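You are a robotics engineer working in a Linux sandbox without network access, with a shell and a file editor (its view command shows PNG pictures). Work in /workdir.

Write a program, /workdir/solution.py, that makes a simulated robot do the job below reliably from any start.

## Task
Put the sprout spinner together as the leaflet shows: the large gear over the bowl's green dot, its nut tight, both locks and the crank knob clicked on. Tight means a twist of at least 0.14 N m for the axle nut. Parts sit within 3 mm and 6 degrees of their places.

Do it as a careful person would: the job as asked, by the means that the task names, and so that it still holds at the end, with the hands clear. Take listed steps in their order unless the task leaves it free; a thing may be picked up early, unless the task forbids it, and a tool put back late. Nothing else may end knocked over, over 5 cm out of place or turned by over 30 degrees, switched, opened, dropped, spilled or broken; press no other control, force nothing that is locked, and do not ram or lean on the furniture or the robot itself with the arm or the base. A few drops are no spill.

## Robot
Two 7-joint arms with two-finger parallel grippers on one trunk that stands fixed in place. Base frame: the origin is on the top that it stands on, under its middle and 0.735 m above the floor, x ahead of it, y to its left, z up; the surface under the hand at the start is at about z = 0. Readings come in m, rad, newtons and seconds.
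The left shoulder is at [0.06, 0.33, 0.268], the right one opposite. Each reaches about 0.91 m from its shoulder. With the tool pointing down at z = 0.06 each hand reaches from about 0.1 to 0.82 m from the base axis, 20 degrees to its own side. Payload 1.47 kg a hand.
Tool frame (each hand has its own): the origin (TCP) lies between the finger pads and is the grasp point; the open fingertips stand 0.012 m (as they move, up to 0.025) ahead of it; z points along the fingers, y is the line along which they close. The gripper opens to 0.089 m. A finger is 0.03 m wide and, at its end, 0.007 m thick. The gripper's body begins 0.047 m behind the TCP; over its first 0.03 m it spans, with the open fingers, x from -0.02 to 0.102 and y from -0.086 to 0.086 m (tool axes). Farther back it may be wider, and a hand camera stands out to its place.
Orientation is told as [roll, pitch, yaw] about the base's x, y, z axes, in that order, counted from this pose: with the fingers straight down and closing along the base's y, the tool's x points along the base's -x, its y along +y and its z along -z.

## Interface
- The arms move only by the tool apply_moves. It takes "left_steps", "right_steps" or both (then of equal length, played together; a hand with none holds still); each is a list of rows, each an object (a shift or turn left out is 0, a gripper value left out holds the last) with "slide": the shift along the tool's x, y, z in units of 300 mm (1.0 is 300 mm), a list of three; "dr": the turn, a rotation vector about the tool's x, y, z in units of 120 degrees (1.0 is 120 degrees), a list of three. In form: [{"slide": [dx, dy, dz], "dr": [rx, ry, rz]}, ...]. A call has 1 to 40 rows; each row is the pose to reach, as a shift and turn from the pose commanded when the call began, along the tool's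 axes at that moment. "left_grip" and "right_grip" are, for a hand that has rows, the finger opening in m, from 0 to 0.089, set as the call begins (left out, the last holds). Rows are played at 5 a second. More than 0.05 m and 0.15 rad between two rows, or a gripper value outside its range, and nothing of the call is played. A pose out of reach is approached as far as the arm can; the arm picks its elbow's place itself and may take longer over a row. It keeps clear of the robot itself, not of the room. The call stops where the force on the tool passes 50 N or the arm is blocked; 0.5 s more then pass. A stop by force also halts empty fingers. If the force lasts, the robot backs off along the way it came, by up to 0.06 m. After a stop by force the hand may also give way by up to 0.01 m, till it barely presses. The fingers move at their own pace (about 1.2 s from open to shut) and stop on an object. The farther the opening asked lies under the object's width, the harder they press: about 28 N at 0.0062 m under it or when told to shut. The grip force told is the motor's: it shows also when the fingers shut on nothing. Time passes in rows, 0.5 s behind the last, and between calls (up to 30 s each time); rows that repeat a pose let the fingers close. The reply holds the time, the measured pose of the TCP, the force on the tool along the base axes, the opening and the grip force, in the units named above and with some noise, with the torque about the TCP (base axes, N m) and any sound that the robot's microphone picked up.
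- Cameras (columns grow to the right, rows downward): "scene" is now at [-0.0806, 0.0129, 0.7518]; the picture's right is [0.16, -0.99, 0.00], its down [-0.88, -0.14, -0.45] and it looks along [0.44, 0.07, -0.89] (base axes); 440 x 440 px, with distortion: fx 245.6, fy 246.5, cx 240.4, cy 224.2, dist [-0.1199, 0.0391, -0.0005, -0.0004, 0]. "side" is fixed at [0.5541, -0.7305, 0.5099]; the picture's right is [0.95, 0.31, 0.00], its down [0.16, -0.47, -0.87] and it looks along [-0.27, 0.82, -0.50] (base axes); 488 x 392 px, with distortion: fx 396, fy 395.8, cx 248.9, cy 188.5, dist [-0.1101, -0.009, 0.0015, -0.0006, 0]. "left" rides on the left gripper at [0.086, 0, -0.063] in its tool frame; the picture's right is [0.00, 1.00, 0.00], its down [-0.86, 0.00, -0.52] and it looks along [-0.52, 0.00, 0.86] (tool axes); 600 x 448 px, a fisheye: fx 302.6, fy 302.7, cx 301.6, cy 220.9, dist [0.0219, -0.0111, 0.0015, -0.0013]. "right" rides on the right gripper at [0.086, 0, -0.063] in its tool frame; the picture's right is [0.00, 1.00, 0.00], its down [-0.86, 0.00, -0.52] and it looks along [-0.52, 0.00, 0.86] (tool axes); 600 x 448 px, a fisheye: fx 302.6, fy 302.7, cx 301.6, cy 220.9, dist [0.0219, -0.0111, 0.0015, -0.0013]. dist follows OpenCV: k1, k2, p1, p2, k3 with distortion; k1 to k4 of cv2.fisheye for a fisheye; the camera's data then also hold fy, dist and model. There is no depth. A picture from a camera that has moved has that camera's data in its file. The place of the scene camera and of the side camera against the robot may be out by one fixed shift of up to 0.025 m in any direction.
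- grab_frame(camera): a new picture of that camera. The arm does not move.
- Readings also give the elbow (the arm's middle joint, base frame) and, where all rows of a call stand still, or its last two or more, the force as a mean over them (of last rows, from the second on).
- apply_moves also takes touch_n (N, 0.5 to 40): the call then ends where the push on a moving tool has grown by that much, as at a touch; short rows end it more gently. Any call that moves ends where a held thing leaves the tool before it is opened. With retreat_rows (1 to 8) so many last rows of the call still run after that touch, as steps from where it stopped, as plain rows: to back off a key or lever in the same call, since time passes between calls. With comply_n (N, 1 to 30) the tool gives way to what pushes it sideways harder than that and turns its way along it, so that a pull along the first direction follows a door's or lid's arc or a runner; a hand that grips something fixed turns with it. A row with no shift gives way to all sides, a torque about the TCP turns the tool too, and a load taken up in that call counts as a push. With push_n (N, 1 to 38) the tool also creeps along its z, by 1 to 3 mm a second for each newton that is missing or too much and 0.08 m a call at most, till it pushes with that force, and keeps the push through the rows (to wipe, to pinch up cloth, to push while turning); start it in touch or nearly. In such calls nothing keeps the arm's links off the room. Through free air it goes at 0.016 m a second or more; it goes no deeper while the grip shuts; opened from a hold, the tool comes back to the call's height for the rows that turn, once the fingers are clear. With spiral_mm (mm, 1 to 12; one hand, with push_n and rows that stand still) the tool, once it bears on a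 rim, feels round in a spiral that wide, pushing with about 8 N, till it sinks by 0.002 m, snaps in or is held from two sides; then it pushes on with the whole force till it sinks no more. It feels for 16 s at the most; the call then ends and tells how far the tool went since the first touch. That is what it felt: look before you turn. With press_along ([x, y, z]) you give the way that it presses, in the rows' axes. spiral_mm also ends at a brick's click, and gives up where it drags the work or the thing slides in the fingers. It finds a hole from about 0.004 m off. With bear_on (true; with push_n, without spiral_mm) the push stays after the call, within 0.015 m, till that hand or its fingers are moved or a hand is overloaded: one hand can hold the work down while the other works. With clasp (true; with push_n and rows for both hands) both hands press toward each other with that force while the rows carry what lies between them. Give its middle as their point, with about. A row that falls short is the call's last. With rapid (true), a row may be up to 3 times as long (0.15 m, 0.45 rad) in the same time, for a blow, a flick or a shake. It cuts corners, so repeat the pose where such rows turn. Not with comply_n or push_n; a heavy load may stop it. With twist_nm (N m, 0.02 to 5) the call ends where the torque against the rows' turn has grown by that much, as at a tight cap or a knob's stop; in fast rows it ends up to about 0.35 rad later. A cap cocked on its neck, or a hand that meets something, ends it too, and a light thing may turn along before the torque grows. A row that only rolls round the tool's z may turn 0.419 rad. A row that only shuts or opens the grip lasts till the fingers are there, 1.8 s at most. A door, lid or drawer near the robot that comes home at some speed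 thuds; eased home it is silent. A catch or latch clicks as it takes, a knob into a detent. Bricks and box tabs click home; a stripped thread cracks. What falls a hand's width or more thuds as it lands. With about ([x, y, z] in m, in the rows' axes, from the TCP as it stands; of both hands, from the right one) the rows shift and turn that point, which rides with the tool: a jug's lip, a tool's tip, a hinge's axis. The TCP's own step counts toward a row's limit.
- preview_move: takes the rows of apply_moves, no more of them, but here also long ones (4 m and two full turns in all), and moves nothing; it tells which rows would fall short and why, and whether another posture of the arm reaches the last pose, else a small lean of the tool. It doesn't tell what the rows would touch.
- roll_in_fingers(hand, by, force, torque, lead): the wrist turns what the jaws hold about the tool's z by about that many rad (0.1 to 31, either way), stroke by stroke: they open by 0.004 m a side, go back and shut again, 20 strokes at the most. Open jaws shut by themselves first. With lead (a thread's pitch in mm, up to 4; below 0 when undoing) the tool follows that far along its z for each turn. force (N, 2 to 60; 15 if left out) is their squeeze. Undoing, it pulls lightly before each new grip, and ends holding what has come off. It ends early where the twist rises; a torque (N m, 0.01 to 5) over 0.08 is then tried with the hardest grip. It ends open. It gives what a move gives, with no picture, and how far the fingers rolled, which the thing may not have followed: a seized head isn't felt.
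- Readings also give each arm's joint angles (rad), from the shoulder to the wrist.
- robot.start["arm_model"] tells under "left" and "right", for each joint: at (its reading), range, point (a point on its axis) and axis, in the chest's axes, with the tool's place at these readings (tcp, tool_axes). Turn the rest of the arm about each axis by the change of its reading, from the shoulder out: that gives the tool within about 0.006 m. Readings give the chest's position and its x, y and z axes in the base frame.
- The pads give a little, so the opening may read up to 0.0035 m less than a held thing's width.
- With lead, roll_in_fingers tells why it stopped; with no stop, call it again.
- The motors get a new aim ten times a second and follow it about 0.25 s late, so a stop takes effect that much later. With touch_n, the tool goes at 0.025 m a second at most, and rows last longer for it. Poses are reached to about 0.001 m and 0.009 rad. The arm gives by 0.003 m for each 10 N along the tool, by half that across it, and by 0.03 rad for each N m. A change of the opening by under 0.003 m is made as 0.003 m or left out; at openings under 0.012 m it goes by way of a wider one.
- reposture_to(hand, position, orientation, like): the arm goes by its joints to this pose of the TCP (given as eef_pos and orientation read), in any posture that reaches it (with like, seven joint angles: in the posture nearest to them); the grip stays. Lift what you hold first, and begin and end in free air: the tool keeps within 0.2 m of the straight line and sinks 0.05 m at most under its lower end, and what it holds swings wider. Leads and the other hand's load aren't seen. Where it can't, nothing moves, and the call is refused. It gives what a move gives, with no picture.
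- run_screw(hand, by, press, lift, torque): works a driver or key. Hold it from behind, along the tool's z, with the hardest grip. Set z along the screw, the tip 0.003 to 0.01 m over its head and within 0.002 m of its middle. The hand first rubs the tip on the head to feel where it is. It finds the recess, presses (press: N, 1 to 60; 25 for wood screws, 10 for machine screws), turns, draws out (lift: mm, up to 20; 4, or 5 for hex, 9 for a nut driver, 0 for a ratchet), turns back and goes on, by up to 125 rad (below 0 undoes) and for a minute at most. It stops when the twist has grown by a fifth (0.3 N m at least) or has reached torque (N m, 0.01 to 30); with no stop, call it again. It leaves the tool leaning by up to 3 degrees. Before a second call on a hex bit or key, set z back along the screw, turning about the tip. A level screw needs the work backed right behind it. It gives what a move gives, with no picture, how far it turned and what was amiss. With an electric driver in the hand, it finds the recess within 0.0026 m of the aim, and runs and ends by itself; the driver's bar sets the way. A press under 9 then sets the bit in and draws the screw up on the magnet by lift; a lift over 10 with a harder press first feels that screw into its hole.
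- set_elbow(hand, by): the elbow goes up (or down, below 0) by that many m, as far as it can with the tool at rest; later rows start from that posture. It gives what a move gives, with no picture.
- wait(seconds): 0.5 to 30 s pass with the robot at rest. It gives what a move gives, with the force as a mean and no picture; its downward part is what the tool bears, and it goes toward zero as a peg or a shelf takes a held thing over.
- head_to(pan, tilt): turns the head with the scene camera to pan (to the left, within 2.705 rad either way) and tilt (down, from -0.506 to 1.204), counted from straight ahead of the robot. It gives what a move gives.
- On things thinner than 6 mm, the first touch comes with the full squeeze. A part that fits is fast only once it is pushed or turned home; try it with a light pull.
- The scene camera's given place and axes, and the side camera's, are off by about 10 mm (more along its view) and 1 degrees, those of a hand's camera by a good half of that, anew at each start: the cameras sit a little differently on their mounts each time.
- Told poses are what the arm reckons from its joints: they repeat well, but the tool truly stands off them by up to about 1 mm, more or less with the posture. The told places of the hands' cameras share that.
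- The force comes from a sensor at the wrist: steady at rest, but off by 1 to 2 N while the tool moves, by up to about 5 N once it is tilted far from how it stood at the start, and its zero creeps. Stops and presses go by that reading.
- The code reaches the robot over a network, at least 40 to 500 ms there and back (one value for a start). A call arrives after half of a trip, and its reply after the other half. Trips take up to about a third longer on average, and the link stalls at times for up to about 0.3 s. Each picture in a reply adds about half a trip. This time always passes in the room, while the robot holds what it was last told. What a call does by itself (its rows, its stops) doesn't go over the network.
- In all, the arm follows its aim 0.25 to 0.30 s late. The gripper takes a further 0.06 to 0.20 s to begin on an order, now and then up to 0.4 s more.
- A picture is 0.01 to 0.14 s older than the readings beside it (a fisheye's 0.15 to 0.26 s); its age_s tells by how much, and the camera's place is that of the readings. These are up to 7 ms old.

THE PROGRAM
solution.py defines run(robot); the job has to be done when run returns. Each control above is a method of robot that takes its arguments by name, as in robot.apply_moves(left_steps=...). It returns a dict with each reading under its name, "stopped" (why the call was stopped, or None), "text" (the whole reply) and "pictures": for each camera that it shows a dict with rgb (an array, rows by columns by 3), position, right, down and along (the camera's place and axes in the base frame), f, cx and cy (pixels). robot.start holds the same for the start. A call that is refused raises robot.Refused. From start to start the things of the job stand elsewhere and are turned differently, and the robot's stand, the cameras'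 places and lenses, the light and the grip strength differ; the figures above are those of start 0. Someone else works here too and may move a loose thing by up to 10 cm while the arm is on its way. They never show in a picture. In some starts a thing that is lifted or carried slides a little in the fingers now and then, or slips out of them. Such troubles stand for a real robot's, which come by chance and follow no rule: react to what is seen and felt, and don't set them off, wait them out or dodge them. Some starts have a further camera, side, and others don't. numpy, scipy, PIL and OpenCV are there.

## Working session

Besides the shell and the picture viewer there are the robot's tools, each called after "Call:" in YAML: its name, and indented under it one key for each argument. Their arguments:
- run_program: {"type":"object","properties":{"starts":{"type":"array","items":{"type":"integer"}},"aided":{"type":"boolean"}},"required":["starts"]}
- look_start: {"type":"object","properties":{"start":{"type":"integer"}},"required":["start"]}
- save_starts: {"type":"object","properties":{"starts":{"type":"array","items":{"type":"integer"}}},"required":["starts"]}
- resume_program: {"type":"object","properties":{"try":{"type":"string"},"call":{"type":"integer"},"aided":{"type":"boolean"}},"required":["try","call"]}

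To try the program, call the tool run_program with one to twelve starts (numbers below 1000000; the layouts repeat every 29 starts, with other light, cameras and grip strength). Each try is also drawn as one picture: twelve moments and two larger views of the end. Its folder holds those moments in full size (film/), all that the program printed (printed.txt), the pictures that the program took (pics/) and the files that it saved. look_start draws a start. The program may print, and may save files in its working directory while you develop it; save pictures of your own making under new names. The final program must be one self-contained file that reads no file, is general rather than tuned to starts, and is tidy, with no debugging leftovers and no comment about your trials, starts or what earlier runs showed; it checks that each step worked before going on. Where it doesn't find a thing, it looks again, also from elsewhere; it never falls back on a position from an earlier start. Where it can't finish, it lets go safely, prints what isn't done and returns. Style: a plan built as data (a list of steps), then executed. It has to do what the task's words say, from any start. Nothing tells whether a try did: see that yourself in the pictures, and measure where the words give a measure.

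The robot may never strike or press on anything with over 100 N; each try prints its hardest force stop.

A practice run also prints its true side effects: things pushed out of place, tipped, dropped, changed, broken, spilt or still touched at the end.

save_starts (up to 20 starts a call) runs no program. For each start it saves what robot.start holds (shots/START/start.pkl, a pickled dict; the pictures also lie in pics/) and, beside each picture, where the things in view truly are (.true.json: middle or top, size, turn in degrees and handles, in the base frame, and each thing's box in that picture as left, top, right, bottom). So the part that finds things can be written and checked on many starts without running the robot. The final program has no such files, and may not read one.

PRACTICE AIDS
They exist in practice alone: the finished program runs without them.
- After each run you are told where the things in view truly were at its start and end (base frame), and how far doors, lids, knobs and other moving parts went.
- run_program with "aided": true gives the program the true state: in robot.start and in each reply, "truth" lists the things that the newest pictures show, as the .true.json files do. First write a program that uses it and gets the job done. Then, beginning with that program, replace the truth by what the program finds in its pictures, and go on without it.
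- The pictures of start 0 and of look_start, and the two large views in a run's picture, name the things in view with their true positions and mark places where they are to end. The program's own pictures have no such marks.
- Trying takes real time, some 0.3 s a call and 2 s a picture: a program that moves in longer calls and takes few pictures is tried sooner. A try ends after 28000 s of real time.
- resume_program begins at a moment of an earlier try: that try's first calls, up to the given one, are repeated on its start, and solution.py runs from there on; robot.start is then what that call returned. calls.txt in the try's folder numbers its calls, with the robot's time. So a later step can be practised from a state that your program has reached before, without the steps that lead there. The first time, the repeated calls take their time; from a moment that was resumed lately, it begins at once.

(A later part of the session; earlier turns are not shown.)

```bash
cd /workdir; cat dev/src/00_head.py dev/src/10_geometry.py dev/src/20_kinematics.py dev/src/30_parts.py
```

```text
"""Puts the sprout spinner together with two arms.

PLAN, at the end of this file, lists the leaflet's steps. For each step the robot finds the part in its hand
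cameras, plans a grip that suits both the part's resting place and its seat (setting it down in between where
none does), fits the part by feel and then checks it. Lengths are in metres unless a table says millimetres.
"""
import contextlib
import copy
import functools
import itertools
import math
import re
from dataclasses import dataclass, field

import cv2
import numpy as np
from scipy import ndimage
from scipy.linalg import block_diag
from scipy.spatial.transform import Rotation

MM = 0.001
DEG = math.pi / 180
X, Y, Z = np.eye(3)


class Trouble(Exception):
    """An action did not have the effect it should have."""


class Blocked(Trouble):
    """An arm does not get to a pose."""


class Lost(Trouble):
    """A part is not where it was thought to be, and has to be searched for."""

    def __init__(self, thing, why):
        super().__init__(f'the {thing.kind.name} is lost: {why}')
        thing.tries = 0
# ---------------------------------------------------------------- geometry

def length(v):
    return np.sqrt(dot(v, v))


def unit(v):
    return np.asarray(v, float) / np.maximum(length(v), 1e-12)[..., None]


def dot(a, b):
    return np.einsum('...i,...i', a, b)


def wrap(angle, period=2 * math.pi):
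    return (angle + period / 2) % period - period / 2


def ramp(value, zero, one):
    """Goes from 0 to 1 while the value goes from `zero` to `one`."""
    return np.clip((value - zero) / (one - zero), 0, 1)


def circle(count):
    return np.arange(count) * 2 * math.pi / count


def heading(angle):
    return np.stack([np.cos(angle), np.sin(angle), np.zeros_like(angle)], -1)


def turn(axis, angle):
    """Rotation matrices about one axis, for an angle or an array of them."""
    angle = np.asarray(angle, float)[..., None, None]
    x, y, z = unit(axis)
    k = np.array([[0, -z, y], [z, 0, -x], [-y, x, 0]])
    return np.eye(3) + np.sin(angle) * k + (1 - np.cos(angle)) * (k @ k)


def apply(R, v):
    return (R @ np.asarray(v)[..., None])[..., 0]


def angle_about(axis, a, b):
    """The turn about the axis that takes a toward b."""
    return np.arctan2(dot(axis, np.cross(a, b)), dot(a, b) - dot(a, axis) * dot(b, axis))


def angle_between(a, b):
    return math.acos(np.clip(unit(a) @ unit(b), -1, 1))


def pose(R=np.eye(3), p=np.zeros(3)):
    """Homogeneous matrices from rotations and positions."""
    T = np.zeros(np.broadcast_shapes(np.shape(R)[:-2], np.shape(p)[:-1]) + (4, 4))
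    T[..., :3, :3], T[..., :3, 3], T[..., 3, 3] = R, p, 1
    return T


def shift(v):
    return pose(p=v)


def spin(axis, angle):
    return pose(turn(axis, angle))


def twist(v):
    """The pose made of a shift v[:3] and a rotation vector v[3:]."""
    return pose(Rotation.from_rotvec(v[3:]).as_matrix(), v[:3])


def untwist(T):
    return np.r_[T[:3, 3], Rotation.from_matrix(T[:3, :3]).as_rotvec()]


def inverse(T):
    return np.linalg.inv(T)


def carry(T, points):
    """Points given in the frames T, in the frame that T is given in."""
    points = np.asarray(points, float)
    if points.ndim == 1:
        return apply(T[..., :3, :3], points) + T[..., :3, 3]
    return points @ T[..., :3, :3].swapaxes(-1, -2) + T[..., None, :3, 3]


def place_of(T):
    return T[..., :3, 3]


def axis_of(T):
    return T[..., :3, 2]


def yaw_of(T):
    return math.atan2(T[1, 0] - T[0, 1], T[0, 0] + T[1, 1])


def tilt_of(T):
    return angle_between(axis_of(T), Z)


def euler_angles(R):
    """Roll, pitch and yaw, also where the pitch is a right angle."""
    yaw = math.atan2(R[1, 0], R[0, 0])
    R = turn(Z, -yaw) @ R
    return [math.atan2(-R[1, 2], R[1, 1]), math.atan2(-R[2, 0], R[0, 0]), yaw]


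def levelled(T):
    return pose(turn(Z, yaw_of(T)), place_of(T))


def squared(T):
    """The frame turned about its own z till its y is level."""
    return T @ spin(Z, angle_about(Z, Y, np.cross(T[2, :3], Z)))


def about(point, T):
    """The motion T, made about a point instead of the origin."""
    return shift(point) @ T @ shift(-np.asarray(point))


def line(start, end, step, swing):
    """Poses from just after `start` to `end`, at most `step` and `swing` apart."""
    way = untwist(inverse(start) @ end)
    count = max(1, math.ceil(length(way[:3]) / step), math.ceil(length(way[3:]) / swing))
    return [start @ twist(way * (i + 1) / count) for i in range(count)]


@dataclass(frozen=True)
class Solid:
    """An upright frustum, in millimetres, drawn out to a rounded box by `core` and hollow if it has a `wall`."""
    z: tuple
    r: tuple
    at: tuple = (0, 0)
    core: tuple = (0, 0)
    wall: float = 0

    def distance(self, points):
        p = points / MM
        (z0, z1), (r0, r1) = self.z, self.r
        dx, dy = abs(p[..., 0] - self.at[0]) - self.core[0], abs(p[..., 1] - self.at[1]) - self.core[1]
        side = np.hypot(np.maximum(dx, 0), np.maximum(dy, 0)) + np.minimum(np.maximum(dx, dy), 0)
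        side = side - r0 - (r1 - r0) * ramp(p[..., 2], z0, z1)
        if self.wall:
            side = np.maximum(side, -self.wall - side)
        end = np.maximum(z0 - p[..., 2], p[..., 2] - z1)
        return (np.hypot(np.maximum(side, 0), np.maximum(end, 0)) + np.minimum(np.maximum(side, end), 0)) * MM

    def rims(self):
        """Points round the lower and the upper edge, and the outward direction at each."""
        (a, b), radius = self.core, max(self.r)
        steps = math.ceil(2 + 1.5 * math.sqrt(radius))
        cores, outs = [], []
        for quarter, (start, end) in enumerate(zip([(a, -b), (a, b), (-a, b), (-a, -b)],
                                                   [(a, b), (-a, b), (-a, -b), (a, -b)])):
            straight = np.linspace(start, end, math.ceil(math.dist(start, end) / 4), endpoint=False)
            cores += [*straight, *[end] * steps]
            outs += [quarter] * len(straight) + [quarter + i / steps for i in range(steps)]
        outs = heading(np.array(outs) * math.pi / 2)
        cores = np.c_[np.add(cores, self.at), np.zeros(len(outs))]
        return np.stack([(cores + r * outs + z * Z) * MM for z, r in zip(self.z, self.r)]), outs


def rod(z0, z1, r0, r1=None, **more):
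    return Solid((z0, z1), (r0, r1 or r0), **more)
# ---------------------------------------------------------------- the robot's shape and kinematics

FINGERS_DOWN = np.diag([-1.0, 1.0, -1.0])
WIDEST = 0.0888
PAD_HALF_WIDTH, PAD_LENGTH = 15 * MM, 32 * MM
JOINT_MARGINS = np.array([0.08, 0.08, 0.08, 0.04, 0.08, 0.08, 0.15])

# Balls that fill a finger: x, outward from the pad, back from the tip, radius (mm).
FINGER = [(x, out, 0.2, 0.2) for x in (-14.8, 14.8) for out in (0.8, 6.8)]
FINGER += [(x, 3.5, back, 3.5) for back in (3.5, 11) for x in (-11.5, -6, 0, 6, 11.5)]
FINGER += [(x, 6, back, 6) for back in (21, 29, 37) for x in (-9, 0, 9)]
FINGER += [(x, out, back, r) for out, back, r in ((9, 45, 9), (17, 55, 10), (26, 65, 11), (30, 75, 12)) for x in (-9, 9)]
# Balls that fill the gripper's body, its plug and its camera: x, y, z in the tool frame, radius (mm).
BODY = [(0, y, -76, 26) for y in (-30, 0, 30)] + [(0, y, z, 38) for y in (-22, 22) for z in (-110, -140)]
BODY += [(0, 0, -175, 46), (0, 0, -215, 48), (0, 0, -255, 50), (50, 0, -100, 18)]
BODY += [(-47, y, z, 15) for y in (-8, 8) for z in (-89, -108)]
BODY += [(x, y, z, 14) for x in (78, 94) for y in (-10, 10) for z in (-66, -88)]
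HAND_BULK = np.array([(0, 0, -20, 65), (30, 0, -85, 90), (0, 0, -170, 60), (0, 0, -240, 60)]) * MM


def fingertip(gap):
    """How far the tips stand ahead of the TCP: the fingers swing on links as they open."""
    return math.sqrt(0.055 ** 2 - (gap / 2 - 0.009) ** 2) - 0.0297


def finger_balls(gap):
    x, out, back, radius = np.array(FINGER).T * MM
    return np.concatenate([np.c_[x, side * (gap / 2 + out), fingertip(gap) - back, radius] for side in (-1, 1)])


def hand_balls(*gaps):
    return np.concatenate([np.array(BODY) * MM] + [finger_balls(gap) for gap in gaps])


def moved_balls(T, balls):
    centres = carry(T, balls[:, :3])
    return np.concatenate([centres, np.broadcast_to(balls[:, 3:], centres.shape[:-1] + (1,))], -1)


class Chain:
    """Kinematics of one arm. The inverse keeps the elbow upright over the line from shoulder to wrist."""

    def __init__(self, model, chest, axes):
        axes = np.array(axes)
        self.low, self.high = np.array(model['range']).T
        self.low[5] = 0  # The arm finds no way back from a wrist bent the other way.
        self.point = np.array(chest) + np.array(model['point']) @ axes
        self.axis = unit(np.array(model['axis']) @ axes)
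        self.tool = pose(Rotation.from_matrix((np.array(model['tool_axes']) @ axes).T).as_matrix(),
                         np.array(chest) + np.array(model['tcp']) @ axes)
        to_zero = np.array(self.links(-np.array(model['at'])))
        self.point = apply(to_zero[:, :3, :3], self.point) + place_of(to_zero)
        self.axis, self.tool = apply(to_zero[:, :3, :3], self.axis), to_zero[6] @ self.tool
        self.shoulder, _, upper, elbow, wrist, _, _ = self.point
        fore = wrist + dot(elbow - wrist, self.axis[4]) * self.axis[4]
        self.column = np.array([[*self.shoulder[:2], z, 0.058] for z in np.linspace(0.03, self.shoulder[2], 7)])
        self.keep_out = np.array([[*self.shoulder[:2], z, 0.084] for z in np.linspace(0.054, self.shoulder[2], 7)])
        out = self.axis[1] * np.sign(self.axis[1] @ self.shoulder)
        self.inner = [(1, self.shoulder + t * (upper - self.shoulder) - aside * out, 0.06)
                      for t, aside in ((0, 0), (0, 0.07), (0.3, 0.06), (0.45, 0), (0.7, 0))]
        self.outer = [(2, elbow + aside * out, 0.05) for aside in (-0.052, 0, 0.052)]
        self.outer += [(2, self.shoulder + 0.85 * (upper - self.shoulder) - 0.02 * out, 0.055)]
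        self.outer += [(3, (elbow + fore) / 2 + 0.15 * (wrist - fore) + 0.065 * out, 0.04)]
        self.outer += [(3, fore + t * (wrist - fore) + aside * out, 0.055)
                       for t, aside in ((0.3, 0.035), (0.35, 0), (0.6, 0), (0.8, 0))]
        self.outer += [(4, wrist + aside * out, 0.05) for aside in (-0.02, 0.04)]

    def links(self, q):
        """For postures q, each link's motion away from the zero posture."""
        motions = [about(self.point[j], spin(self.axis[j], q[..., j])) for j in range(7)]
        return list(itertools.accumulate(motions, np.matmul))

    def forward(self, q):
        return self.links(q)[6] @ self.tool

    def balls(self, q):
        """Balls that fill the upper arm, and balls that fill the arm from the elbow to the wrist."""
        links = self.links(q)
        return [np.concatenate([moved_balls(links[j], np.r_[p, r][None]) for j, p, r in group], -2)
                for group in (self.inner, self.outer)]

    def solve(self, tools, q7):
        """The postures that bring the wrist to its place for given last joints, and by how much each is askew."""
        a, (S, _, _, E, W, _, G) = self.axis, self.point
        hand = tools @ inverse(self.tool) @ about(G, spin(a[6], -q7))
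        reach, pitch_axis, roll_axis = carry(hand, W) - S, hand[..., :3, :3] @ a[5], hand[..., :3, :3] @ a[6]
        with np.errstate(invalid='ignore'):
            bend = np.arccos((dot(reach, reach) - dot(W - E, W - E) - dot(E - S, E - S)) / (2 * length(W - E) * length(E - S)))
        q4 = angle_about(a[3], W - E, E - S) % (2 * math.pi) + bend
        q1 = angle_about(a[0], E - S, reach)
        q2 = angle_about(a[1], turn(a[3], q4) @ (W - E) + E - S, apply(turn(a[0], -q1), reach))
        to_forearm = turn(a[3], -q4) @ turn(a[1], -q2) @ turn(a[0], -q1)
        pitch_axis, roll_axis = apply(to_forearm, pitch_axis), apply(to_forearm, roll_axis)
        q5 = angle_about(a[4], a[5], pitch_axis)
        q6 = angle_about(a[5], a[6], apply(turn(a[4], -q5), roll_axis))
        return np.stack(np.broadcast_arrays(q1, q2, 0, q4, q5, q6, q7), -1), pitch_axis @ a[4]

    def strain(self, q):
        """How awkward postures are: wrist twisted, arm stretched, joints near their ends. Infinite out of range."""
        room = np.minimum(q - self.low, self.high - q)
        strain = 0.3 * q[..., 4] ** 2 + 3 * ramp(q[..., 3], 1.0, 0.4) ** 2 + 2 * (ramp(room, 0.35, 0) ** 2).sum(-1)
        return np.where((room > JOINT_MARGINS).all(-1) & (abs(q[..., 4]) < 2), strain, np.inf)

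    def postures(self, tools):
        """The easiest posture for each tool pose; NaN where there is none."""
        q7 = np.linspace(self.low[6], self.high[6], 33)
        askew = self.solve(tools[:, None], q7)[1]
        which, at = np.nonzero(askew[:, :-1] * askew[:, 1:] < 0)
        before, after = askew[which, at], askew[which, at + 1]
        found, askew = self.solve(tools[which], q7[at] + (q7[1] - q7[0]) * before / (before - after))
        strain, best = np.where(abs(askew) < 0.01, self.strain(found), np.inf), np.full((len(tools), 7), np.nan)
        for i in np.argsort(-strain):
            if np.isfinite(strain[i]):
                best[which[i]] = found[i]
        return best

    def posture(self, tool):
        q = self.postures(tool[None])[0]
        return q if np.isfinite(q).all() else None
# ---------------------------------------------------------------- the parts

@dataclass(frozen=True)
class Ring:
    """A level circular edge, in millimetres, notched to some `depth` if it has `teeth`."""
    z: float
    r: float
    at: tuple = (0, 0)
    teeth: int = 0
    depth: float = 0

    @property
    def centre(self):
        return np.array([*self.at, self.z]) * MM

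    def outline(self):
        """Points on the edge, and the stretch of edge that each stands for."""
        if self.teeth:
            angles = (np.arange(self.teeth)[:, None] + [-0.35, -0.25, -0.1, 0.1, 0.25, 0.35]).ravel() / self.teeth
            radii = self.r - self.depth * np.tile([1, 0.55, 0, 0, 0.55, 1], self.teeth)
        else:
            angles = np.linspace(0, 1, 4 * math.ceil(2 + 1.5 * math.sqrt(self.r)), endpoint=False)
            radii = np.full(len(angles), self.r)
        corners = self.centre + radii[:, None] * heading(2 * math.pi * angles) * MM
        stretches = np.roll(corners, -1, 0) - corners
        return corners + stretches / 2 * bool(self.teeth), stretches


@dataclass(frozen=True)
class Band:
    """The stretch of a part that the fingers close on, in millimetres."""
    z: tuple
    width: float
    at: tuple = (0, 0)

    @property
    def shut(self):
        return self.width * MM

    @property
    def ajar(self):
        return min(self.shut + 12 * MM, WIDEST)


@dataclass(frozen=True, eq=False)
class Kind:
    """The shape of a part, upright as in the finished spinner, with the origin in the middle of its foot.

    It is held by the first of its `bands` if that can be done. `marks` are spots of another colour (x, y, z, radius) that
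    tell which way the part is turned. `lying` are the tilts, in degrees, at which it can rest aslant. Set down at the
    first tilt of `toppling`, it settles at the second.
    """
    name: str
    colour: str
    solids: tuple
    bands: tuple = ()
    rings: tuple = ()
    metal: tuple = ()
    marks: tuple = ()
    lying: tuple = ()
    toppling: tuple = (180, 180)
    eared: bool = False

    def skin(self):
        """Points on the part's edges, as balls without a size."""
        points = np.concatenate([s.rims[0].reshape(-1, 3) for s in self.solids + self.metal])
        return np.c_[points, np.zeros(len(points))]

    def height(self):
        return max(s.z[1] for s in self.solids) * MM

    def middle(self):
        return Z * self.height / 2

    def radius(self):
        return max(max(s.r) for s in self.solids) * MM

    def extent(self):
        return length(self.skin[:, :3] - self.middle).max()

    @property
    def small(self):
        return self.radius < 0.02

    @property
    def wide(self):
        return self.radius > 0.05

    @property
    def teeth(self):
        return max([ring.teeth for ring in self.rings], default=0)

    def distance(self, points):
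        return np.min([s.distance(points) for s in self.solids + self.metal], 0)

    def shows(self, points, eye):
        """Which points on the part the part itself does not hide from the eye."""
        sight = points + np.array([2.5, 5, 9, 14, 22])[:, None, None] * MM * unit(eye - points)
        return np.all([solid.distance(sight) > -0.4 * MM for solid in self.solids], (0, 1))


EARS = ((92, 0), (-92, 0))
AXLE = (0, -48)
CRANK = (25, 0)
GREEN_DOT = np.array([0, -72, 44]) * MM
BOWL_MOUTH = rod(85, 85.5, 73)

BOWL = Kind('bowl', 'white',
            (rod(0, 85.5, 64, 79, wall=5.3), *[rod(79.5, 85.5, 0.5, at=(x, 0), core=(12, 11)) for x in (-90, 90)]),
            rings=(Ring(85.5, 79), Ring(85.5, 73.7)),
            metal=tuple(rod(85.5, 103, 3.75, at=ear) for ear in EARS), eared=True)
BASKET = Kind('basket', 'green', (rod(0, 60, 56, 67, wall=4), rod(0, 4, 56), rod(0, 20, 8.8), rod(20, 26, 4.3)),
              bands=(Band((5, 20), 17.6),), rings=(Ring(60, 67), Ring(60, 63.3), Ring(20, 9)))
DISC = Kind('drive disc', 'white', (rod(6, 10, 67), rod(0, 6, 60), rod(10, 20, 7.5)),
            bands=(Band((22, 46), 9.4),), rings=(Ring(9.8, 67), Ring(45.8, 4.7)), metal=(rod(20, 46, 4.6),))
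LID = Kind('lid', 'blue',
           (rod(0, 2.4, 79), rod(2.4, 4, 79, 77.6), rod(4, 29, 1, at=(0, 33), core=(24, 5)),
            *[rod(0, 4, 11, at=ear) for ear in EARS], rod(0, 4, 0.5, core=(88, 8.5))),
           bands=(Band((6, 29), 12, at=(0, 33)),), rings=(Ring(4, 5.5), *[Ring(4, 4.7, ear) for ear in EARS]),
           metal=(rod(4, 17.5, 5, at=AXLE), rod(17.5, 29, 3.4, at=AXLE)), marks=((*AXLE, 19, 4.5),), eared=True)
LOCK = Kind('lock', 'red', (rod(0, 18, 9), rod(18, 20, 9, 7.3)),
            bands=(Band((0, 18), 18),), lying=(90,), toppling=(115, 90),
            rings=(Ring(18, 9), Ring(20, 7.3), Ring(0, 9), Ring(0, 4.5)))
SMALL_GEAR = Kind('small gear', 'yellow', (rod(0, 8, 14.5), rod(8, 19, 9.4)),
                  bands=(Band((8, 19), 18.8), Band((0, 8), 29)), lying=(112,), toppling=(45, 0),
                  rings=(Ring(19, 9.4), Ring(19, 4.5), Ring(0, 5), *[Ring(z, 15, teeth=10, depth=5.4) for z in (0, 8)]))
LARGE_GEAR = Kind('large gear', 'orange', (rod(0, 8, 37), rod(8, 14, 11)),
                  bands=(Band((0, 8), 74.4),), lying=(-168.5,), toppling=(72, 0),
                  rings=(Ring(14, 11), Ring(14, 5), Ring(0, 5.5), *[Ring(z, 37.3, teeth=28, depth=5.2) for z in (0, 8)]),
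                  metal=(rod(8, 21, 3, at=CRANK),), marks=((*CRANK, 10, 2.8), (*CRANK, 21, 3)))
NUT = Kind('nut', 'white', (rod(12, 24.3, 12.3), rod(24.3, 26, 12.3, 11), rod(0, 12, 6.75)),
           bands=(Band((12, 24.3), 24.8),), lying=(90, 65), toppling=(115, 90),
           rings=(Ring(24.3, 12.3), Ring(12, 12.3), Ring(0, 6.75), Ring(0, 3.6)))
KNOB = Kind('knob', 'black', (rod(0, 10, 6.75), rod(10, 28, 6.75, 9.3), rod(28, 39, 9.3, 9.5), rod(39, 44, 9.5, 6.5)),
            bands=(Band((25, 40), 19), Band((0, 10), 13.5)), lying=(90,), toppling=(115, 90))
PARTS = (BOWL, BASKET, LID, LARGE_GEAR, DISC, SMALL_GEAR, LOCK, LOCK, NUT, KNOB)
CLICKING = (LOCK, KNOB)


@dataclass(eq=False)
class Thing:
    """A part or a fixture at its pose.

    The pose of a part that has `fallen` is only a guess. One with no `tries` left is searched for anew.
    """
    kind: Kind
    pose: np.ndarray
    fallen: bool = False
    tries: int = 3

    @property
    def middle(self):
        return carry(self.pose, self.kind.middle)

    @property
    def box(self):
        points = carry(self.pose, self.kind.skin[:, :3])
        return points.min(0), points.max(0)

    @property
    def bottom(self):
        return self.box[0][2]
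```

```bash
cd /workdir; cat dev/src/40_views.py dev/src/50_fitting.py dev/src/55_finding.py
```

```text
# ---------------------------------------------------------------- pictures

WOOD = np.array([0.21, -0.27])
CHROMA_BINS = np.arange(-1, 1.01, 0.02)

# How much a pixel has each colour, from its log red/green (a) and log blue/green (b) against a grey thing.
COLOURS = {
    'wood': lambda a, b: ramp(a, 0.07, 0.12) * ramp(a, 0.55, 0.42) * ramp(b, -0.08, -0.14) * ramp(b, -0.72, -0.6),
    'board': lambda a, b: ramp(b - a, 0.14, 0.22) * ramp(b - a, 0.85, 0.65) * ramp(b, -0.02, 0.04),
    'blue': lambda a, b: ramp(b - a, 0.55, 0.95) * ramp(b, 0.15, 0.3),
    'green': lambda a, b: ramp(np.maximum(a, b), -0.1, -0.3),
    'yellow': lambda a, b: ramp(b + 1.6 * a, -0.08, -0.25) * ramp(a, -0.1, 0.05) * ramp(b, -0.15, -0.3),
    'orange': lambda a, b: ramp(a, 0.38, 0.6) * ramp(b, -0.25, -0.45) * ramp(a + 0.4 * b, 0, 0.15),
    'red': lambda a, b: ramp(a, 0.35, 0.7) * ramp(b + 0.25 * a, -0.2, 0.05),
    'white': lambda a, b: ramp(a, 0.16, 0.07) * ramp(b - a, 0.24, 0.1) * ramp(a, -0.18, -0.1),
    'black': lambda a, b: ramp(a - b, 0.5, 0.25) * ramp(a - b, -0.42, -0.26),
}


@dataclass(eq=False)
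class Camera:
    """What has been learnt about a camera: how it sits on its mount, how far its hand stands off the told place, and
    its colour cast."""
    mount: np.ndarray = field(default_factory=pose)
    offset: np.ndarray = field(default_factory=lambda: np.zeros(3))
    table_colours: np.ndarray = field(default_factory=lambda: np.zeros((len(CHROMA_BINS) - 1,) * 2))

    @property
    def cast(self):
        peak = np.unravel_index(ndimage.gaussian_filter(self.table_colours, 2).argmax(), self.table_colours.shape)
        return CHROMA_BINS[list(peak)] + 0.01 - WOOD


def sample(image, uv):
    uv = np.asarray(uv, np.float32)
    flat = uv.reshape(-1, uv.shape[-2], 2)
    values = cv2.remap(image, flat[..., 0], flat[..., 1], cv2.INTER_LINEAR)
    return values.reshape(uv.shape[:-1] + image.shape[2:])


def disk(radius):
    return cv2.getStructuringElement(cv2.MORPH_ELLIPSE, (2 * round(radius) + 1,) * 2)


def told_frame(picture):
    axes = Rotation.from_matrix(np.array([picture[k] for k in ('right', 'down', 'along')]).T)
    return pose(axes.as_matrix(), picture['position'])


class View:
    """One picture, with the robot's own limbs masked out."""

    def __init__(self, picture, camera, robot_balls):
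        self.camera, self.lens = camera, {k: v for k, v in picture.items() if k != 'rgb'}
        self.told = told_frame(picture)
        self.fisheye = picture.get('model') == 'fisheye'
        self.rgb = picture['rgb']
        self.smooth = cv2.GaussianBlur(self.rgb.astype(np.float32), (0, 0), 0.75)
        self.chroma = np.log((self.smooth[..., ::2] + 4) / (self.smooth[..., 1:2] + 4))
        self.robot_balls, self.maps = robot_balls, {}
        self.mask_robot()

    def mask_robot(self):
        balls, self.seen = self.robot_balls, np.ones(self.rgb.shape[:2], np.float32)
        rows, columns = np.indices(self.seen.shape)
        off_centre = np.hypot(columns - self.lens['cx'], rows - self.lens['cy']) / self.lens['f']
        if self.fisheye:
            self.seen[(off_centre > 1.07) | (rows > 0.86 * len(rows))] = 0
        local = carry(inverse(self.frame), balls[:, :3])
        ahead = local[:, 2] > np.maximum(1.5 * balls[:, 3], 0.4 * length(local))
        sizes = 1.2 * self.lens['f'] * balls[:, 3] / (length(local) if self.fisheye else local[:, 2]) + 2
        for (u, v), size in zip(self.project(balls[ahead, :3]), sizes[ahead]):
            cv2.circle(self.seen, (round(u), round(v)), round(size), 0, -1)
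        self.seen = cv2.erode(self.seen, disk(2), borderValue=0)

    @property
    def frame(self):
        return shift(self.camera.offset) @ self.told @ self.camera.mount

    @property
    def eye(self):
        return place_of(self.frame)

    def project(self, points):
        local = (points - self.eye) @ self.frame[:3, :3]
        aside = np.maximum(length(local[..., :2]), 1e-9)
        angle, k = np.arctan2(aside, local[..., 2]), self.lens['dist']
        if self.fisheye:
            radius = angle * np.polyval([k[3], k[2], k[1], k[0], 1], np.minimum(angle, 1.3) ** 2)
        else:
            slope = np.tan(np.minimum(angle, 1.5))
            radius = slope * np.polyval([k[4], k[1], k[0], 1], np.minimum(slope, 1.3) ** 2)
        focal, centre = [self.lens['f'], self.lens['fy']], [self.lens['cx'], self.lens['cy']]
        return local[..., :2] * (radius / aside)[..., None] * focal + centre

    def scale(self, point):
        """Pixels per metre at a point."""
        return self.lens['f'] / length(point - self.eye)

    def sees(self, points):
        return sample(self.seen, self.project(np.atleast_2d(points))) > 0.99

    def learn_cast(self, table_points):
        """Counts the warm colours on the table top; the commonest is the wood's."""
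        chroma = sample(self.chroma, self.project(table_points))[self.sees(table_points)]
        warm = chroma[chroma[:, 0] - chroma[:, 1] > 0.3]
        self.camera.table_colours += np.histogram2d(*warm.T, [CHROMA_BINS] * 2)[0]

    def colour(self, name, closing=0):
        """A map from 0 to 1 of a colour, with notches up to `closing` pixels in radius filled."""
        if (name, closing) not in self.maps:
            if closing:
                share = cv2.morphologyEx(self.colour(name), cv2.MORPH_CLOSE, disk(closing))
            elif name == 'dark':
                light = np.log(self.smooth.max(-1) + 4)
                share = ramp(cv2.morphologyEx(light, cv2.MORPH_BLACKHAT, np.ones((71, 71))), 0.5, 1.1) * ramp(light, 4.3, 3.8)
            elif name == 'bare':
                share = np.maximum(self.colour('wood'), self.colour('board'))
            else:
                share = COLOURS[name](*np.moveaxis(self.chroma - self.camera.cast, -1, 0))
                share *= {'white': 1 - self.colour('dark'), 'black': self.colour('dark')}.get(name, 1)
            self.maps[name, closing] = share.astype(np.float32)
        return self.maps[name, closing]

    def silhouette(self, solids, T, grow=0):
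        mask = np.zeros(self.seen.shape, np.uint8)
        for solid in solids:
            uv = np.clip(self.project(carry(T, solid.rims[0].reshape(-1, 3))), -2000, 2000)
            cv2.fillConvexPoly(mask, cv2.convexHull((uv * 16).astype(np.int32)), 1, shift=4)
        return cv2.dilate(mask, disk(grow)) if grow else mask

    def without(self, hiders, window=None):
        """This view less the pixels that show any of these things, and less all outside the mouth of a `window` bowl."""
        view = copy.copy(self)
        view.seen = self.seen * self.silhouette([BOWL_MOUTH], window.pose) if window else self.seen.copy()
        for thing in hiders:
            view.seen[self.silhouette(thing.kind.solids + thing.kind.metal, thing.pose, 2) > 0] = 0
        return view
# ---------------------------------------------------------------- fitting shapes to pictures

PROFILE_STEP = 0.5
VIEW_PLAY, BLUR_PIXELS = 0.5 * MM, 0.5
COARSE, FINE = (10, 7, 5), (3, 2, 2, 1.5)


def solid_outline(solid, eye):
    """Points on a solid's outline as seen from the eye, and the stretch of outline that each stands for."""
    rims, outs = solid.rims
    facing = dot(outs + Z * (solid.r[0] - solid.r[1]) / (solid.z[1] - solid.z[0]), eye - rims[0])
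    points, stretches = [], []
    for rim, end_shows in zip(rims, (eye[2] < rims[0, 0, 2], eye[2] > rims[1, 0, 2])):
        on_outline = (facing > 0) != end_shows
        points.append(rim[on_outline])
        stretches.append((np.roll(rim, -1, 0) - np.roll(rim, 1, 0))[on_outline] / 2)
    count = math.ceil(math.sqrt(solid.z[1] - solid.z[0]))
    for i in np.flatnonzero((facing > 0) != np.roll(facing > 0, 1)):
        low, high = rims[:, i] + (rims[:, i - 1] - rims[:, i]) * facing[i] / (facing[i] - facing[i - 1])
        points.append(low + (high - low) * (np.arange(count)[:, None] + 0.5) / count)
        stretches.append(np.tile((high - low) / count, (count, 1)))
    return np.concatenate(points), np.concatenate(stretches)


class Edges:
    """Where a part at a given pose should show edges in a view, and where the picture has them.

    A wide search takes only the outline. A narrow one adds the rings, with real teeth in place of a gear's outline.
    """

    def __init__(self, kind, T, view, reach):
        eye = carry(inverse(T), view.eye)
        rings = [ring for ring in kind.rings if reach <= 4 and (
            not ring.teeth or reach <= 3 and unit(eye - ring.centre)[2] * (1 if ring.z else -1) > 0.45)]
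        solids = kind.solids[any(ring.teeth for ring in rings):]
        pieces = [(*solid_outline(s, eye), s.rims[0].mean((0, 1)), True) for s in solids]
        pieces += [(*ring.outline, ring.centre, False) for ring in rings]
        points, stretches = (np.concatenate([piece[i] for piece in pieces]) for i in (0, 1))
        centres, outer = (np.repeat([piece[i] for piece in pieces], [len(piece[0]) for piece in pieces], 0) for i in (2, 3))
        uv, ahead, inside = view.project(carry(T, np.stack([points, points + 0.01 * stretches, centres])))
        normal = unit((ahead - uv)[:, ::-1] * [1, -1])
        normal *= np.where(dot(normal, uv - inside) < 0, -1, 1)[:, None]
        shows = sample(view.silhouette(kind.solids, T), uv + 2 * normal) == 0
        shows[~outer] = kind.shows(points[~outer], eye)
        keep = shows & (sample(view.seen, uv) > 0.99)
        self.view, self.points = view, carry(T, points[keep])
        self.uv, self.normal, self.outer = uv[keep], normal[keep], outer[keep]
        self.pixels, self.expected = 100 * length(ahead - uv)[keep], 100 * length(ahead - uv)[shows].sum()
        self.teeth = bool(kind.teeth)
        self.colour = view.colour(kind.colour, round(4 * MM * view.scale(place_of(T))) * self.teeth)

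    def evidence(self, contrast, step):
        """How much like the part's edge it is, if the picture has this contrast and its colour ends this much."""
        sharp = contrast / (contrast + 0.12)
        return np.where(self.outer[:, None], 0.8 * step if self.teeth else sharp * (0.35 + 0.9 * np.maximum(step, -0.3)), sharp)

    def slid(self, shifts, blur):
        """The evidence for all edges together, within `blur` pixels, after each of these shifts in the picture."""
        inner, outer = (self.uv[:, None] + side * blur * self.normal[:, None] + shifts for side in (-1, 1))
        a, b = sample(self.view.smooth, inner), sample(self.view.smooth, outer)
        contrast = length(a - b) / ((a + b).mean(-1) + 60)
        return self.pixels @ self.evidence(contrast, sample(self.colour, inner) - sample(self.colour, outer))

    def search(self, reach):
        along = np.arange(-reach - 3, reach + 3.01, PROFILE_STEP)
        uv = self.uv[:, None] + along[:, None] * self.normal[:, None]
        aside = self.normal[:, None, ::-1] * [1, -1]
        rgb = sum(sample(self.view.smooth, uv + k * aside) for k in (-1.2, 0, 1.2)) / 3
        slope = length(rgb[:, 7:-5] - rgb[:, 5:-7]) / (rgb.mean((1, 2))[:, None] + 30)
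        step = -ndimage.gaussian_filter1d(sample(self.colour, uv), 3, axis=1, order=1)[:, 6:-6] * 8
        signal = np.where(self.outer[:, None] & self.teeth, step, slope)
        evidence = self.evidence(slope, step) * (signal >= ndimage.maximum_filter1d(signal, 3, axis=1))
        along, rows = along[6:-6], np.arange(len(uv))
        best = np.clip(np.argmax(evidence * np.exp(-0.5 * (along / reach) ** 2), 1), 1, len(along) - 2)
        before, peak, after = (signal[rows, best + k] for k in (-1, 0, 1))
        between = np.clip(0.5 * (after - before) / np.maximum(2 * peak - before - after, 1e-6), -1, 1)
        self.offset = along[best] + PROFILE_STEP * between
        self.strength = np.maximum(evidence[rows, best], 0)
        self.match = self.strength * np.exp(-0.5 * (self.offset / 1.2) ** 2)

    def gradient(self):
        """Pixels that each edge point moves outward for each metre that it moves along the base axes."""
        moved = self.view.project(self.points + 1e-5 * np.eye(3)[:, None])
        return dot(moved - self.uv, self.normal).T / 1e-5


@dataclass
class Fit:
    pose: np.ndarray
    quality: float = 0.0
    share_seen: float = 0.0


def slack(across, up=0.0, tilt=0.0, yaw=0.0):
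    """How far a guess may be off, in millimetres and degrees."""
    return np.array([across * MM, across * MM, up * MM, tilt * DEG, tilt * DEG, yaw * DEG]) + 1e-6


def fit(kind, guess, views, leeway, reaches=COARSE + FINE, axes=np.eye(3), camera=None):
    """Moves a part from the guess, within a leeway along and about `axes`, till its edges lie on those in the views.

    `reaches` are the pixels searched in each round. A `camera`, if given, has its mount fitted too. Each of several
    views may see the part shifted a little, since the arms stand slightly off their told poses, and blur may make it
    look a little larger or smaller.
    """
    pivot, count = carry(guess, kind.middle), len(views)
    play = VIEW_PLAY * (0.4 if camera else 1) if count > 1 else 1e-6
    spreads = np.r_[leeway, [4 * MM] * 3, [0.01] * 3, [play] * 3 * count, BLUR_PIXELS]
    prior = block_diag(axes, axes, np.eye(len(spreads) - 6)) / spreads
    prior = prior @ prior.T
    state, result = np.r_[np.zeros(6), untwist(camera.mount) if camera else np.zeros(6), np.zeros(3 * count + 1)], Fit(guess)
    for reach in reaches:
        edges = [Edges(kind, shift(own) @ result.pose, view, reach) for view, own in zip(views, state[12:-1].reshape(-1, 3))]
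        found = [e for e in edges if len(e.points)]
        if not found:
            return Fit(guess)
        jacobian = []
        for e in found:
            e.search(reach)
            g, lens = e.gradient(), e.view.frame[:3, :3]
            part = np.c_[g, np.cross(e.points - carry(result.pose, kind.middle), g)]
            mount = -np.c_[g @ lens, np.cross(e.points - e.view.eye, g) @ lens] * (e.view.camera is camera)
            jacobian.append(np.column_stack([part, mount, *(g * (other is e) for other in edges), e.outer]))
        jacobian = np.concatenate(jacobian)
        offset, strength, pixels, match = (np.concatenate([getattr(e, name) for e in found])
                                           for name in ('offset', 'strength', 'pixels', 'match'))
        change = np.zeros(len(state))
        for spread in (reach, reach / 2.5, reach / 5):
            weight = strength ** 2 * pixels / 3 / (1 + ((offset - jacobian @ change) / spread) ** 2)
            change = np.linalg.solve(jacobian.T * weight @ jacobian + prior, jacobian.T * weight @ offset - prior @ state)
        state[:-1] += change[:-1]
        if camera:
            camera.mount = twist(state[6:12])
        result = Fit(about(pivot, twist(state[:6])) @ guess, match @ pixels / pixels.sum(),
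                     pixels.sum() / sum(e.expected for e in edges))
    return result


def scan(kind, guesses, views, step, reach=4):
    """Slides each guess over the table, by up to eight steps, and gives the pose whose edges suit the pictures best."""
    offsets = step * np.array([(x, y, 0) for x in range(-8, 9) for y in range(-8, 9) if math.hypot(x, y) <= 8])
    best = Fit(guesses[0])
    for T in guesses:
        middle, evidence, pixels = carry(T, kind.middle), np.zeros(len(offsets)), 1
        for view in views:
            edges = Edges(kind, T, view, reach)
            if len(edges.points):
                shifts = view.project(middle + offsets) - view.project(middle)
                evidence += edges.slid(shifts, max(0.8 * step * view.scale(middle), 1))
                pixels += edges.pixels.sum()
        if evidence.max() / pixels > best.quality:
            best = Fit(shift(offsets[evidence.argmax()]) @ T, evidence.max() / pixels)
    return best.pose


def spot_evidence(view, colour, centre, radius):
    """How much a spot stands out from most of what lies round it, the more so if it is a gap in the given colour."""
    rings = view.project(centre) + np.array([0.35, 1.9])[:, None, None] * heading(circle(12))[:, :2] * radius * view.scale(centre)
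    (inner, outer), (gap, around) = sample(view.smooth, rings), sample(view.colour(colour), rings)
    contrast = np.percentile(length(np.log((inner.mean(0) + 20) / (outer + 20))), 35)
    return view.sees(centre)[0] * (contrast + (1 - gap.mean()) * np.percentile(around, 35))


def mark_evidence(kind, T, views):
    """The turns of a part that look alike but for its marks, and how well the marks show for each."""
    options = T @ spin(Z, circle(kind.teeth or 2))
    return options, np.array([sum(spot_evidence(view, kind.colour, carry(option, mark[:3]), mark[3])
                                  for view in views for mark in np.array(kind.marks) * MM) for option in options])


def turned_to_ears(kind, T, views):
    angles = circle(180)
    points = carry(T, 0.093 * heading(angles) + Z * kind.rings[0].z * MM)
    colour = sum(sample(view.colour(kind.colour) * view.seen, view.project(points)) for view in views)
    colour = ndimage.gaussian_filter1d(colour, 2, mode='wrap')
    return T @ spin(Z, angles[np.argmax(colour * np.roll(colour, 90))])
# ---------------------------------------------------------------- finding parts

SEARCH_CELL = 0.004
BOARD_TOP = 0.01


def search_grid(low, high, z):
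    xs, ys = (np.arange(a, b, SEARCH_CELL) for a, b in zip(low[:2], high[:2]))
    return np.stack(np.broadcast_arrays(xs[:, None], ys, z), -1)


def disk_mean(image, inner, outer):
    """The mean of a map on the search grid over a ring round each cell."""
    steps = np.arange(-math.ceil(outer / SEARCH_CELL), math.ceil(outer / SEARCH_CELL) + 1) * SEARCH_CELL
    radii = np.hypot(steps[:, None], steps)
    kernel = ((radii >= inner) & (radii <= outer)).astype(np.float32)
    return cv2.filter2D(image, -1, kernel / kernel.sum(), borderType=cv2.BORDER_CONSTANT)


def sightings(kind, views, low, high, height=None):
    """Places that show a patch of the part's colour and size on bare table, as (likeness, place), the best first."""
    grid = search_grid(low, high, height or (0.015 if kind.height < 0.05 else 0.8 * kind.height))
    outside = kind.extent + 3 * MM if kind.small else kind.radius + 0.01
    total, weights = 0, 0
    for view in views:
        uv = view.project(grid)
        visible = sample(view.seen, uv)
        own, bare = (sample(view.colour(name), uv) * visible for name in (kind.colour, 'bare'))
        seen, seen_around = disk_mean(visible, 0, 0.85 * kind.radius), disk_mean(visible, outside, outside + 0.012) + 1e-3
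        inside = disk_mean(own, 0, 0.85 * kind.radius) / np.maximum(seen, 0.5)
        own, bare = (disk_mean(share, outside, outside + 0.012) / seen_around for share in (own, bare))
        weight = seen * (0.4 / length(grid - view.eye)) ** 4
        total += weight * inside * (1 - own) * (0.15 + 0.85 * bare ** 2)
        weights += weight
    likeness = ndimage.gaussian_filter(total / (weights + 0.05), 0.7)
    peaks = (likeness == ndimage.maximum_filter(likeness, round(2 * kind.extent / SEARCH_CELL))) & (likeness > 0.03)
    return sorted(zip(likeness[peaks], grid[peaks]), key=lambda sighting: -sighting[0])


def find_boards(views, low, high):
    grid = search_grid(low, high, BOARD_TOP)
    total, weights = 0, 0
    for view in views:
        uv = view.project(grid)
        board, wood, seen = (sample(image, uv) for image in (view.colour('board'), view.colour('wood'), view.seen))
        weight = seen * (0.4 / length(grid - view.eye)) ** 4
        total, weights = total + weight * board, weights + weight * np.maximum(wood + board, 0.6)
    patches = cv2.morphologyEx(np.uint8(total / (weights + 0.02) > 0.5), cv2.MORPH_OPEN, disk(2))
    boards = []
    for outline in cv2.findContours(cv2.morphologyEx(patches, cv2.MORPH_CLOSE, disk(8)), cv2.RETR_EXTERNAL,
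                                    cv2.CHAIN_APPROX_SIMPLE)[0]:
        if cv2.contourArea(outline) * SEARCH_CELL ** 2 > 0.02:
            centre, size, angle = cv2.minAreaRect(outline[..., ::-1].copy())
            shape = rod(0, BOARD_TOP / MM, 0.5, core=tuple((np.array(size) + 1) * SEARCH_CELL / MM / 2))
            boards.append(Thing(Kind('board', 'board', (shape,)),
                                pose(turn(Z, angle * DEG), np.r_[low[:2] + np.array(centre) * SEARCH_CELL, 0])))
    return boards


def board_distance(boards, places):
    """How far places lie outside the nearest board; less than zero on one."""
    distance = np.full(np.shape(places)[:-1], np.inf)
    for board in boards:
        shape = board.kind.solids[0]
        beyond = abs(carry(inverse(board.pose), places)[..., :2]) - np.array(shape.core) * MM
        distance = np.minimum(distance, length(np.maximum(beyond, 0)) + np.minimum(beyond.max(-1), 0))
    return distance


def ground_at(boards, places):
    return BOARD_TOP * (board_distance(boards, places) < 0)


def resting_pose(kind, R, place, ground):
    """The part, turned by R, with its middle over the place and its lowest point on the ground."""
    T = pose(R, place - R @ kind.middle)
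    return shift(Z * (ground - Thing(kind, T).bottom)) @ T


def attitude(tilt, azimuth):
    return turn(Z, azimuth) @ turn(Y, tilt)


def implausibility(kind, T, boards):
    """From 0 to 1: how far a pose is from lying on the table, on a board, or over the edge of one."""
    skin = carry(T, kind.skin[:, :3])
    outside = board_distance(boards, skin)
    sunk = (BOARD_TOP * (outside < -4 * MM) - skin[:, 2]).max()
    afloat = (skin[:, 2] - BOARD_TOP * (outside < 4 * MM)).min()
    leaning = abs(tilt_of(T) / DEG - np.abs([0, 180, *kind.lying])).min()
    propped = math.asin(BOARD_TOP / kind.extent) / DEG * (abs(outside).min() < 4 * MM)
    return max(ramp(sunk, 1 * MM, 3.5 * MM), ramp(afloat, 1.5 * MM, 7 * MM), 0.7 * ramp(leaning - propped, 8, 20))


def coverage(kind, T, view):
    """The share of a part's outline that is filled with its colour."""
    shape = view.silhouette(kind.solids, T) * view.seen
    return (view.colour(kind.colour) * shape).sum() / (shape.sum() + 30)


def refine(kind, T, views, leeway, rough=True):
    """A close fit from a rough or a near one, with the part turned the right way about its axis."""
    if kind.eared and rough:
        T = turned_to_ears(kind, T, views)
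    if kind is not LARGE_GEAR:
        T = fit(kind, T, views, leeway, (8, 6, 4) if rough and not kind.small else (4, 4)).pose
    if kind.teeth:
        T = scan(kind, T @ spin(Z, circle(5) / kind.teeth), views, 0.8 * MM, 3)
    found = fit(kind, T, views, leeway, (3, *FINE))
    if kind.marks:
        options, evidence = mark_evidence(kind, found.pose, views)
        found.pose = options[evidence.argmax()]
    found.quality *= 0.5 + 0.5 * ramp(max(coverage(kind, found.pose, view) for view in views), 0.2, 0.6)
    found.quality *= ramp(found.share_seen, 0.1, 0.6)
    return found


def rough_poses(kind, place, views, boards):
    """The likeliest poses of a part near a place, for each way in which it might lie, and whether it leans."""
    step = (1.2 if kind.small else 2.5) * MM

    def best(tilts, azimuths, ground):
        return scan(kind, [resting_pose(kind, attitude(tilt * DEG, azimuth), place, ground)
                           for tilt in tilts for azimuth in azimuths], views, step)

    if kind is BOWL:
        yield best([0], [0], 0), False
        return
    by_edge = abs(board_distance(boards, place)) < kind.extent + 0.012
    for ground in (0, BOARD_TOP) if by_edge else (ground_at(boards, place),):
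        level = [best([tilt], [0], ground) for tilt in (0, 180)]
        for tilt in kind.lying:
            lying = best([tilt], circle(24), ground)
            level += [lying, best([tilt], [angle_about(Z, -X, axis_of(lying))], ground)]
        yield from itertools.product(level, (False, True))
    if by_edge and kind.small:
        yield from ((best(tilts, circle(12), 0), True) for tilts in ((25, 45), (135, 155), (75,), (105,)))
    elif by_edge:
        away = circle(24)[np.argmax(board_distance(boards, place + 0.01 * heading(circle(24))))]
        yield from ((best([math.degrees(BOARD_TOP / (span * kind.radius))], [away], 0), True) for span in (1.1, 1.7))


def recognise(kind, place, views, boards):
    """The best fit of a part near a place. Its quality also counts how well the part would be supported."""
    fits = []
    for guess, leaning in rough_poses(kind, place, views, boards):
        fits.append(refine(kind, guess, views, slack(3, 3 * leaning, 10 * leaning, 10)))
        fits[-1].quality *= (1 - 0.12 * leaning) * (1 - 0.4 * implausibility(kind, fits[-1].pose, boards))
    return max(fits, key=lambda found: found.quality)


def recognise_aloft(kind, centre, views):
    """The best fit of a part that may lie in any way in or on the spinner, from two views or more."""
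    seen = [sighting for height in np.arange(0.04, 0.135, 0.006)
            for sighting in sightings(kind, views, centre - 0.12, centre + 0.12, height)[:1]]
    places = [place for _, place in sorted(seen, key=lambda sighting: -sighting[0])[:2 if kind.small else 8:1 if kind.small else 3]]
    tilts = [0, 45, 135, 180, *kind.lying] if kind.small else [0, 12, 25, 40]
    guesses = [scan(kind, [shift(place) @ pose(attitude(tilt * DEG, azimuth)) @ shift(-kind.middle)
                           for azimuth in circle(16 if tilt % 180 else 1)], views, (1.2 if kind.small else 2.5) * MM)
               for place in places for tilt in tilts]
    return max([refine(kind, guess, views, slack(3, 5, 12, 10)) for guess in guesses] + [Fit(pose())],
               key=lambda found: found.quality)


def hole_evidence(kind, T, views):
    """Above zero where the ends in view show the bore at the part's foot, below zero where at its top."""
    evidence = 0
    for view, (end, outward) in itertools.product(views, ((0, -1), (kind.height, 1))):
        facing = outward * unit(carry(inverse(T), view.eye) - end * Z)[2]
        rings = [carry(T, end * Z + radius * heading(circle(16))) for radius in (1.5 * MM, 3 * MM, 6.3 * MM)]
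        if facing > 0.45 and view.sees(rings[2]).all():
            light = np.log(sample(view.smooth, view.project(np.array(rings)))[..., 0] + 8)
            darker = np.median(light[2]) - np.percentile(light[:2], 30)
            evidence -= outward * facing * np.clip(darker / 0.25 - 1, -1, 1)
    return evidence
```

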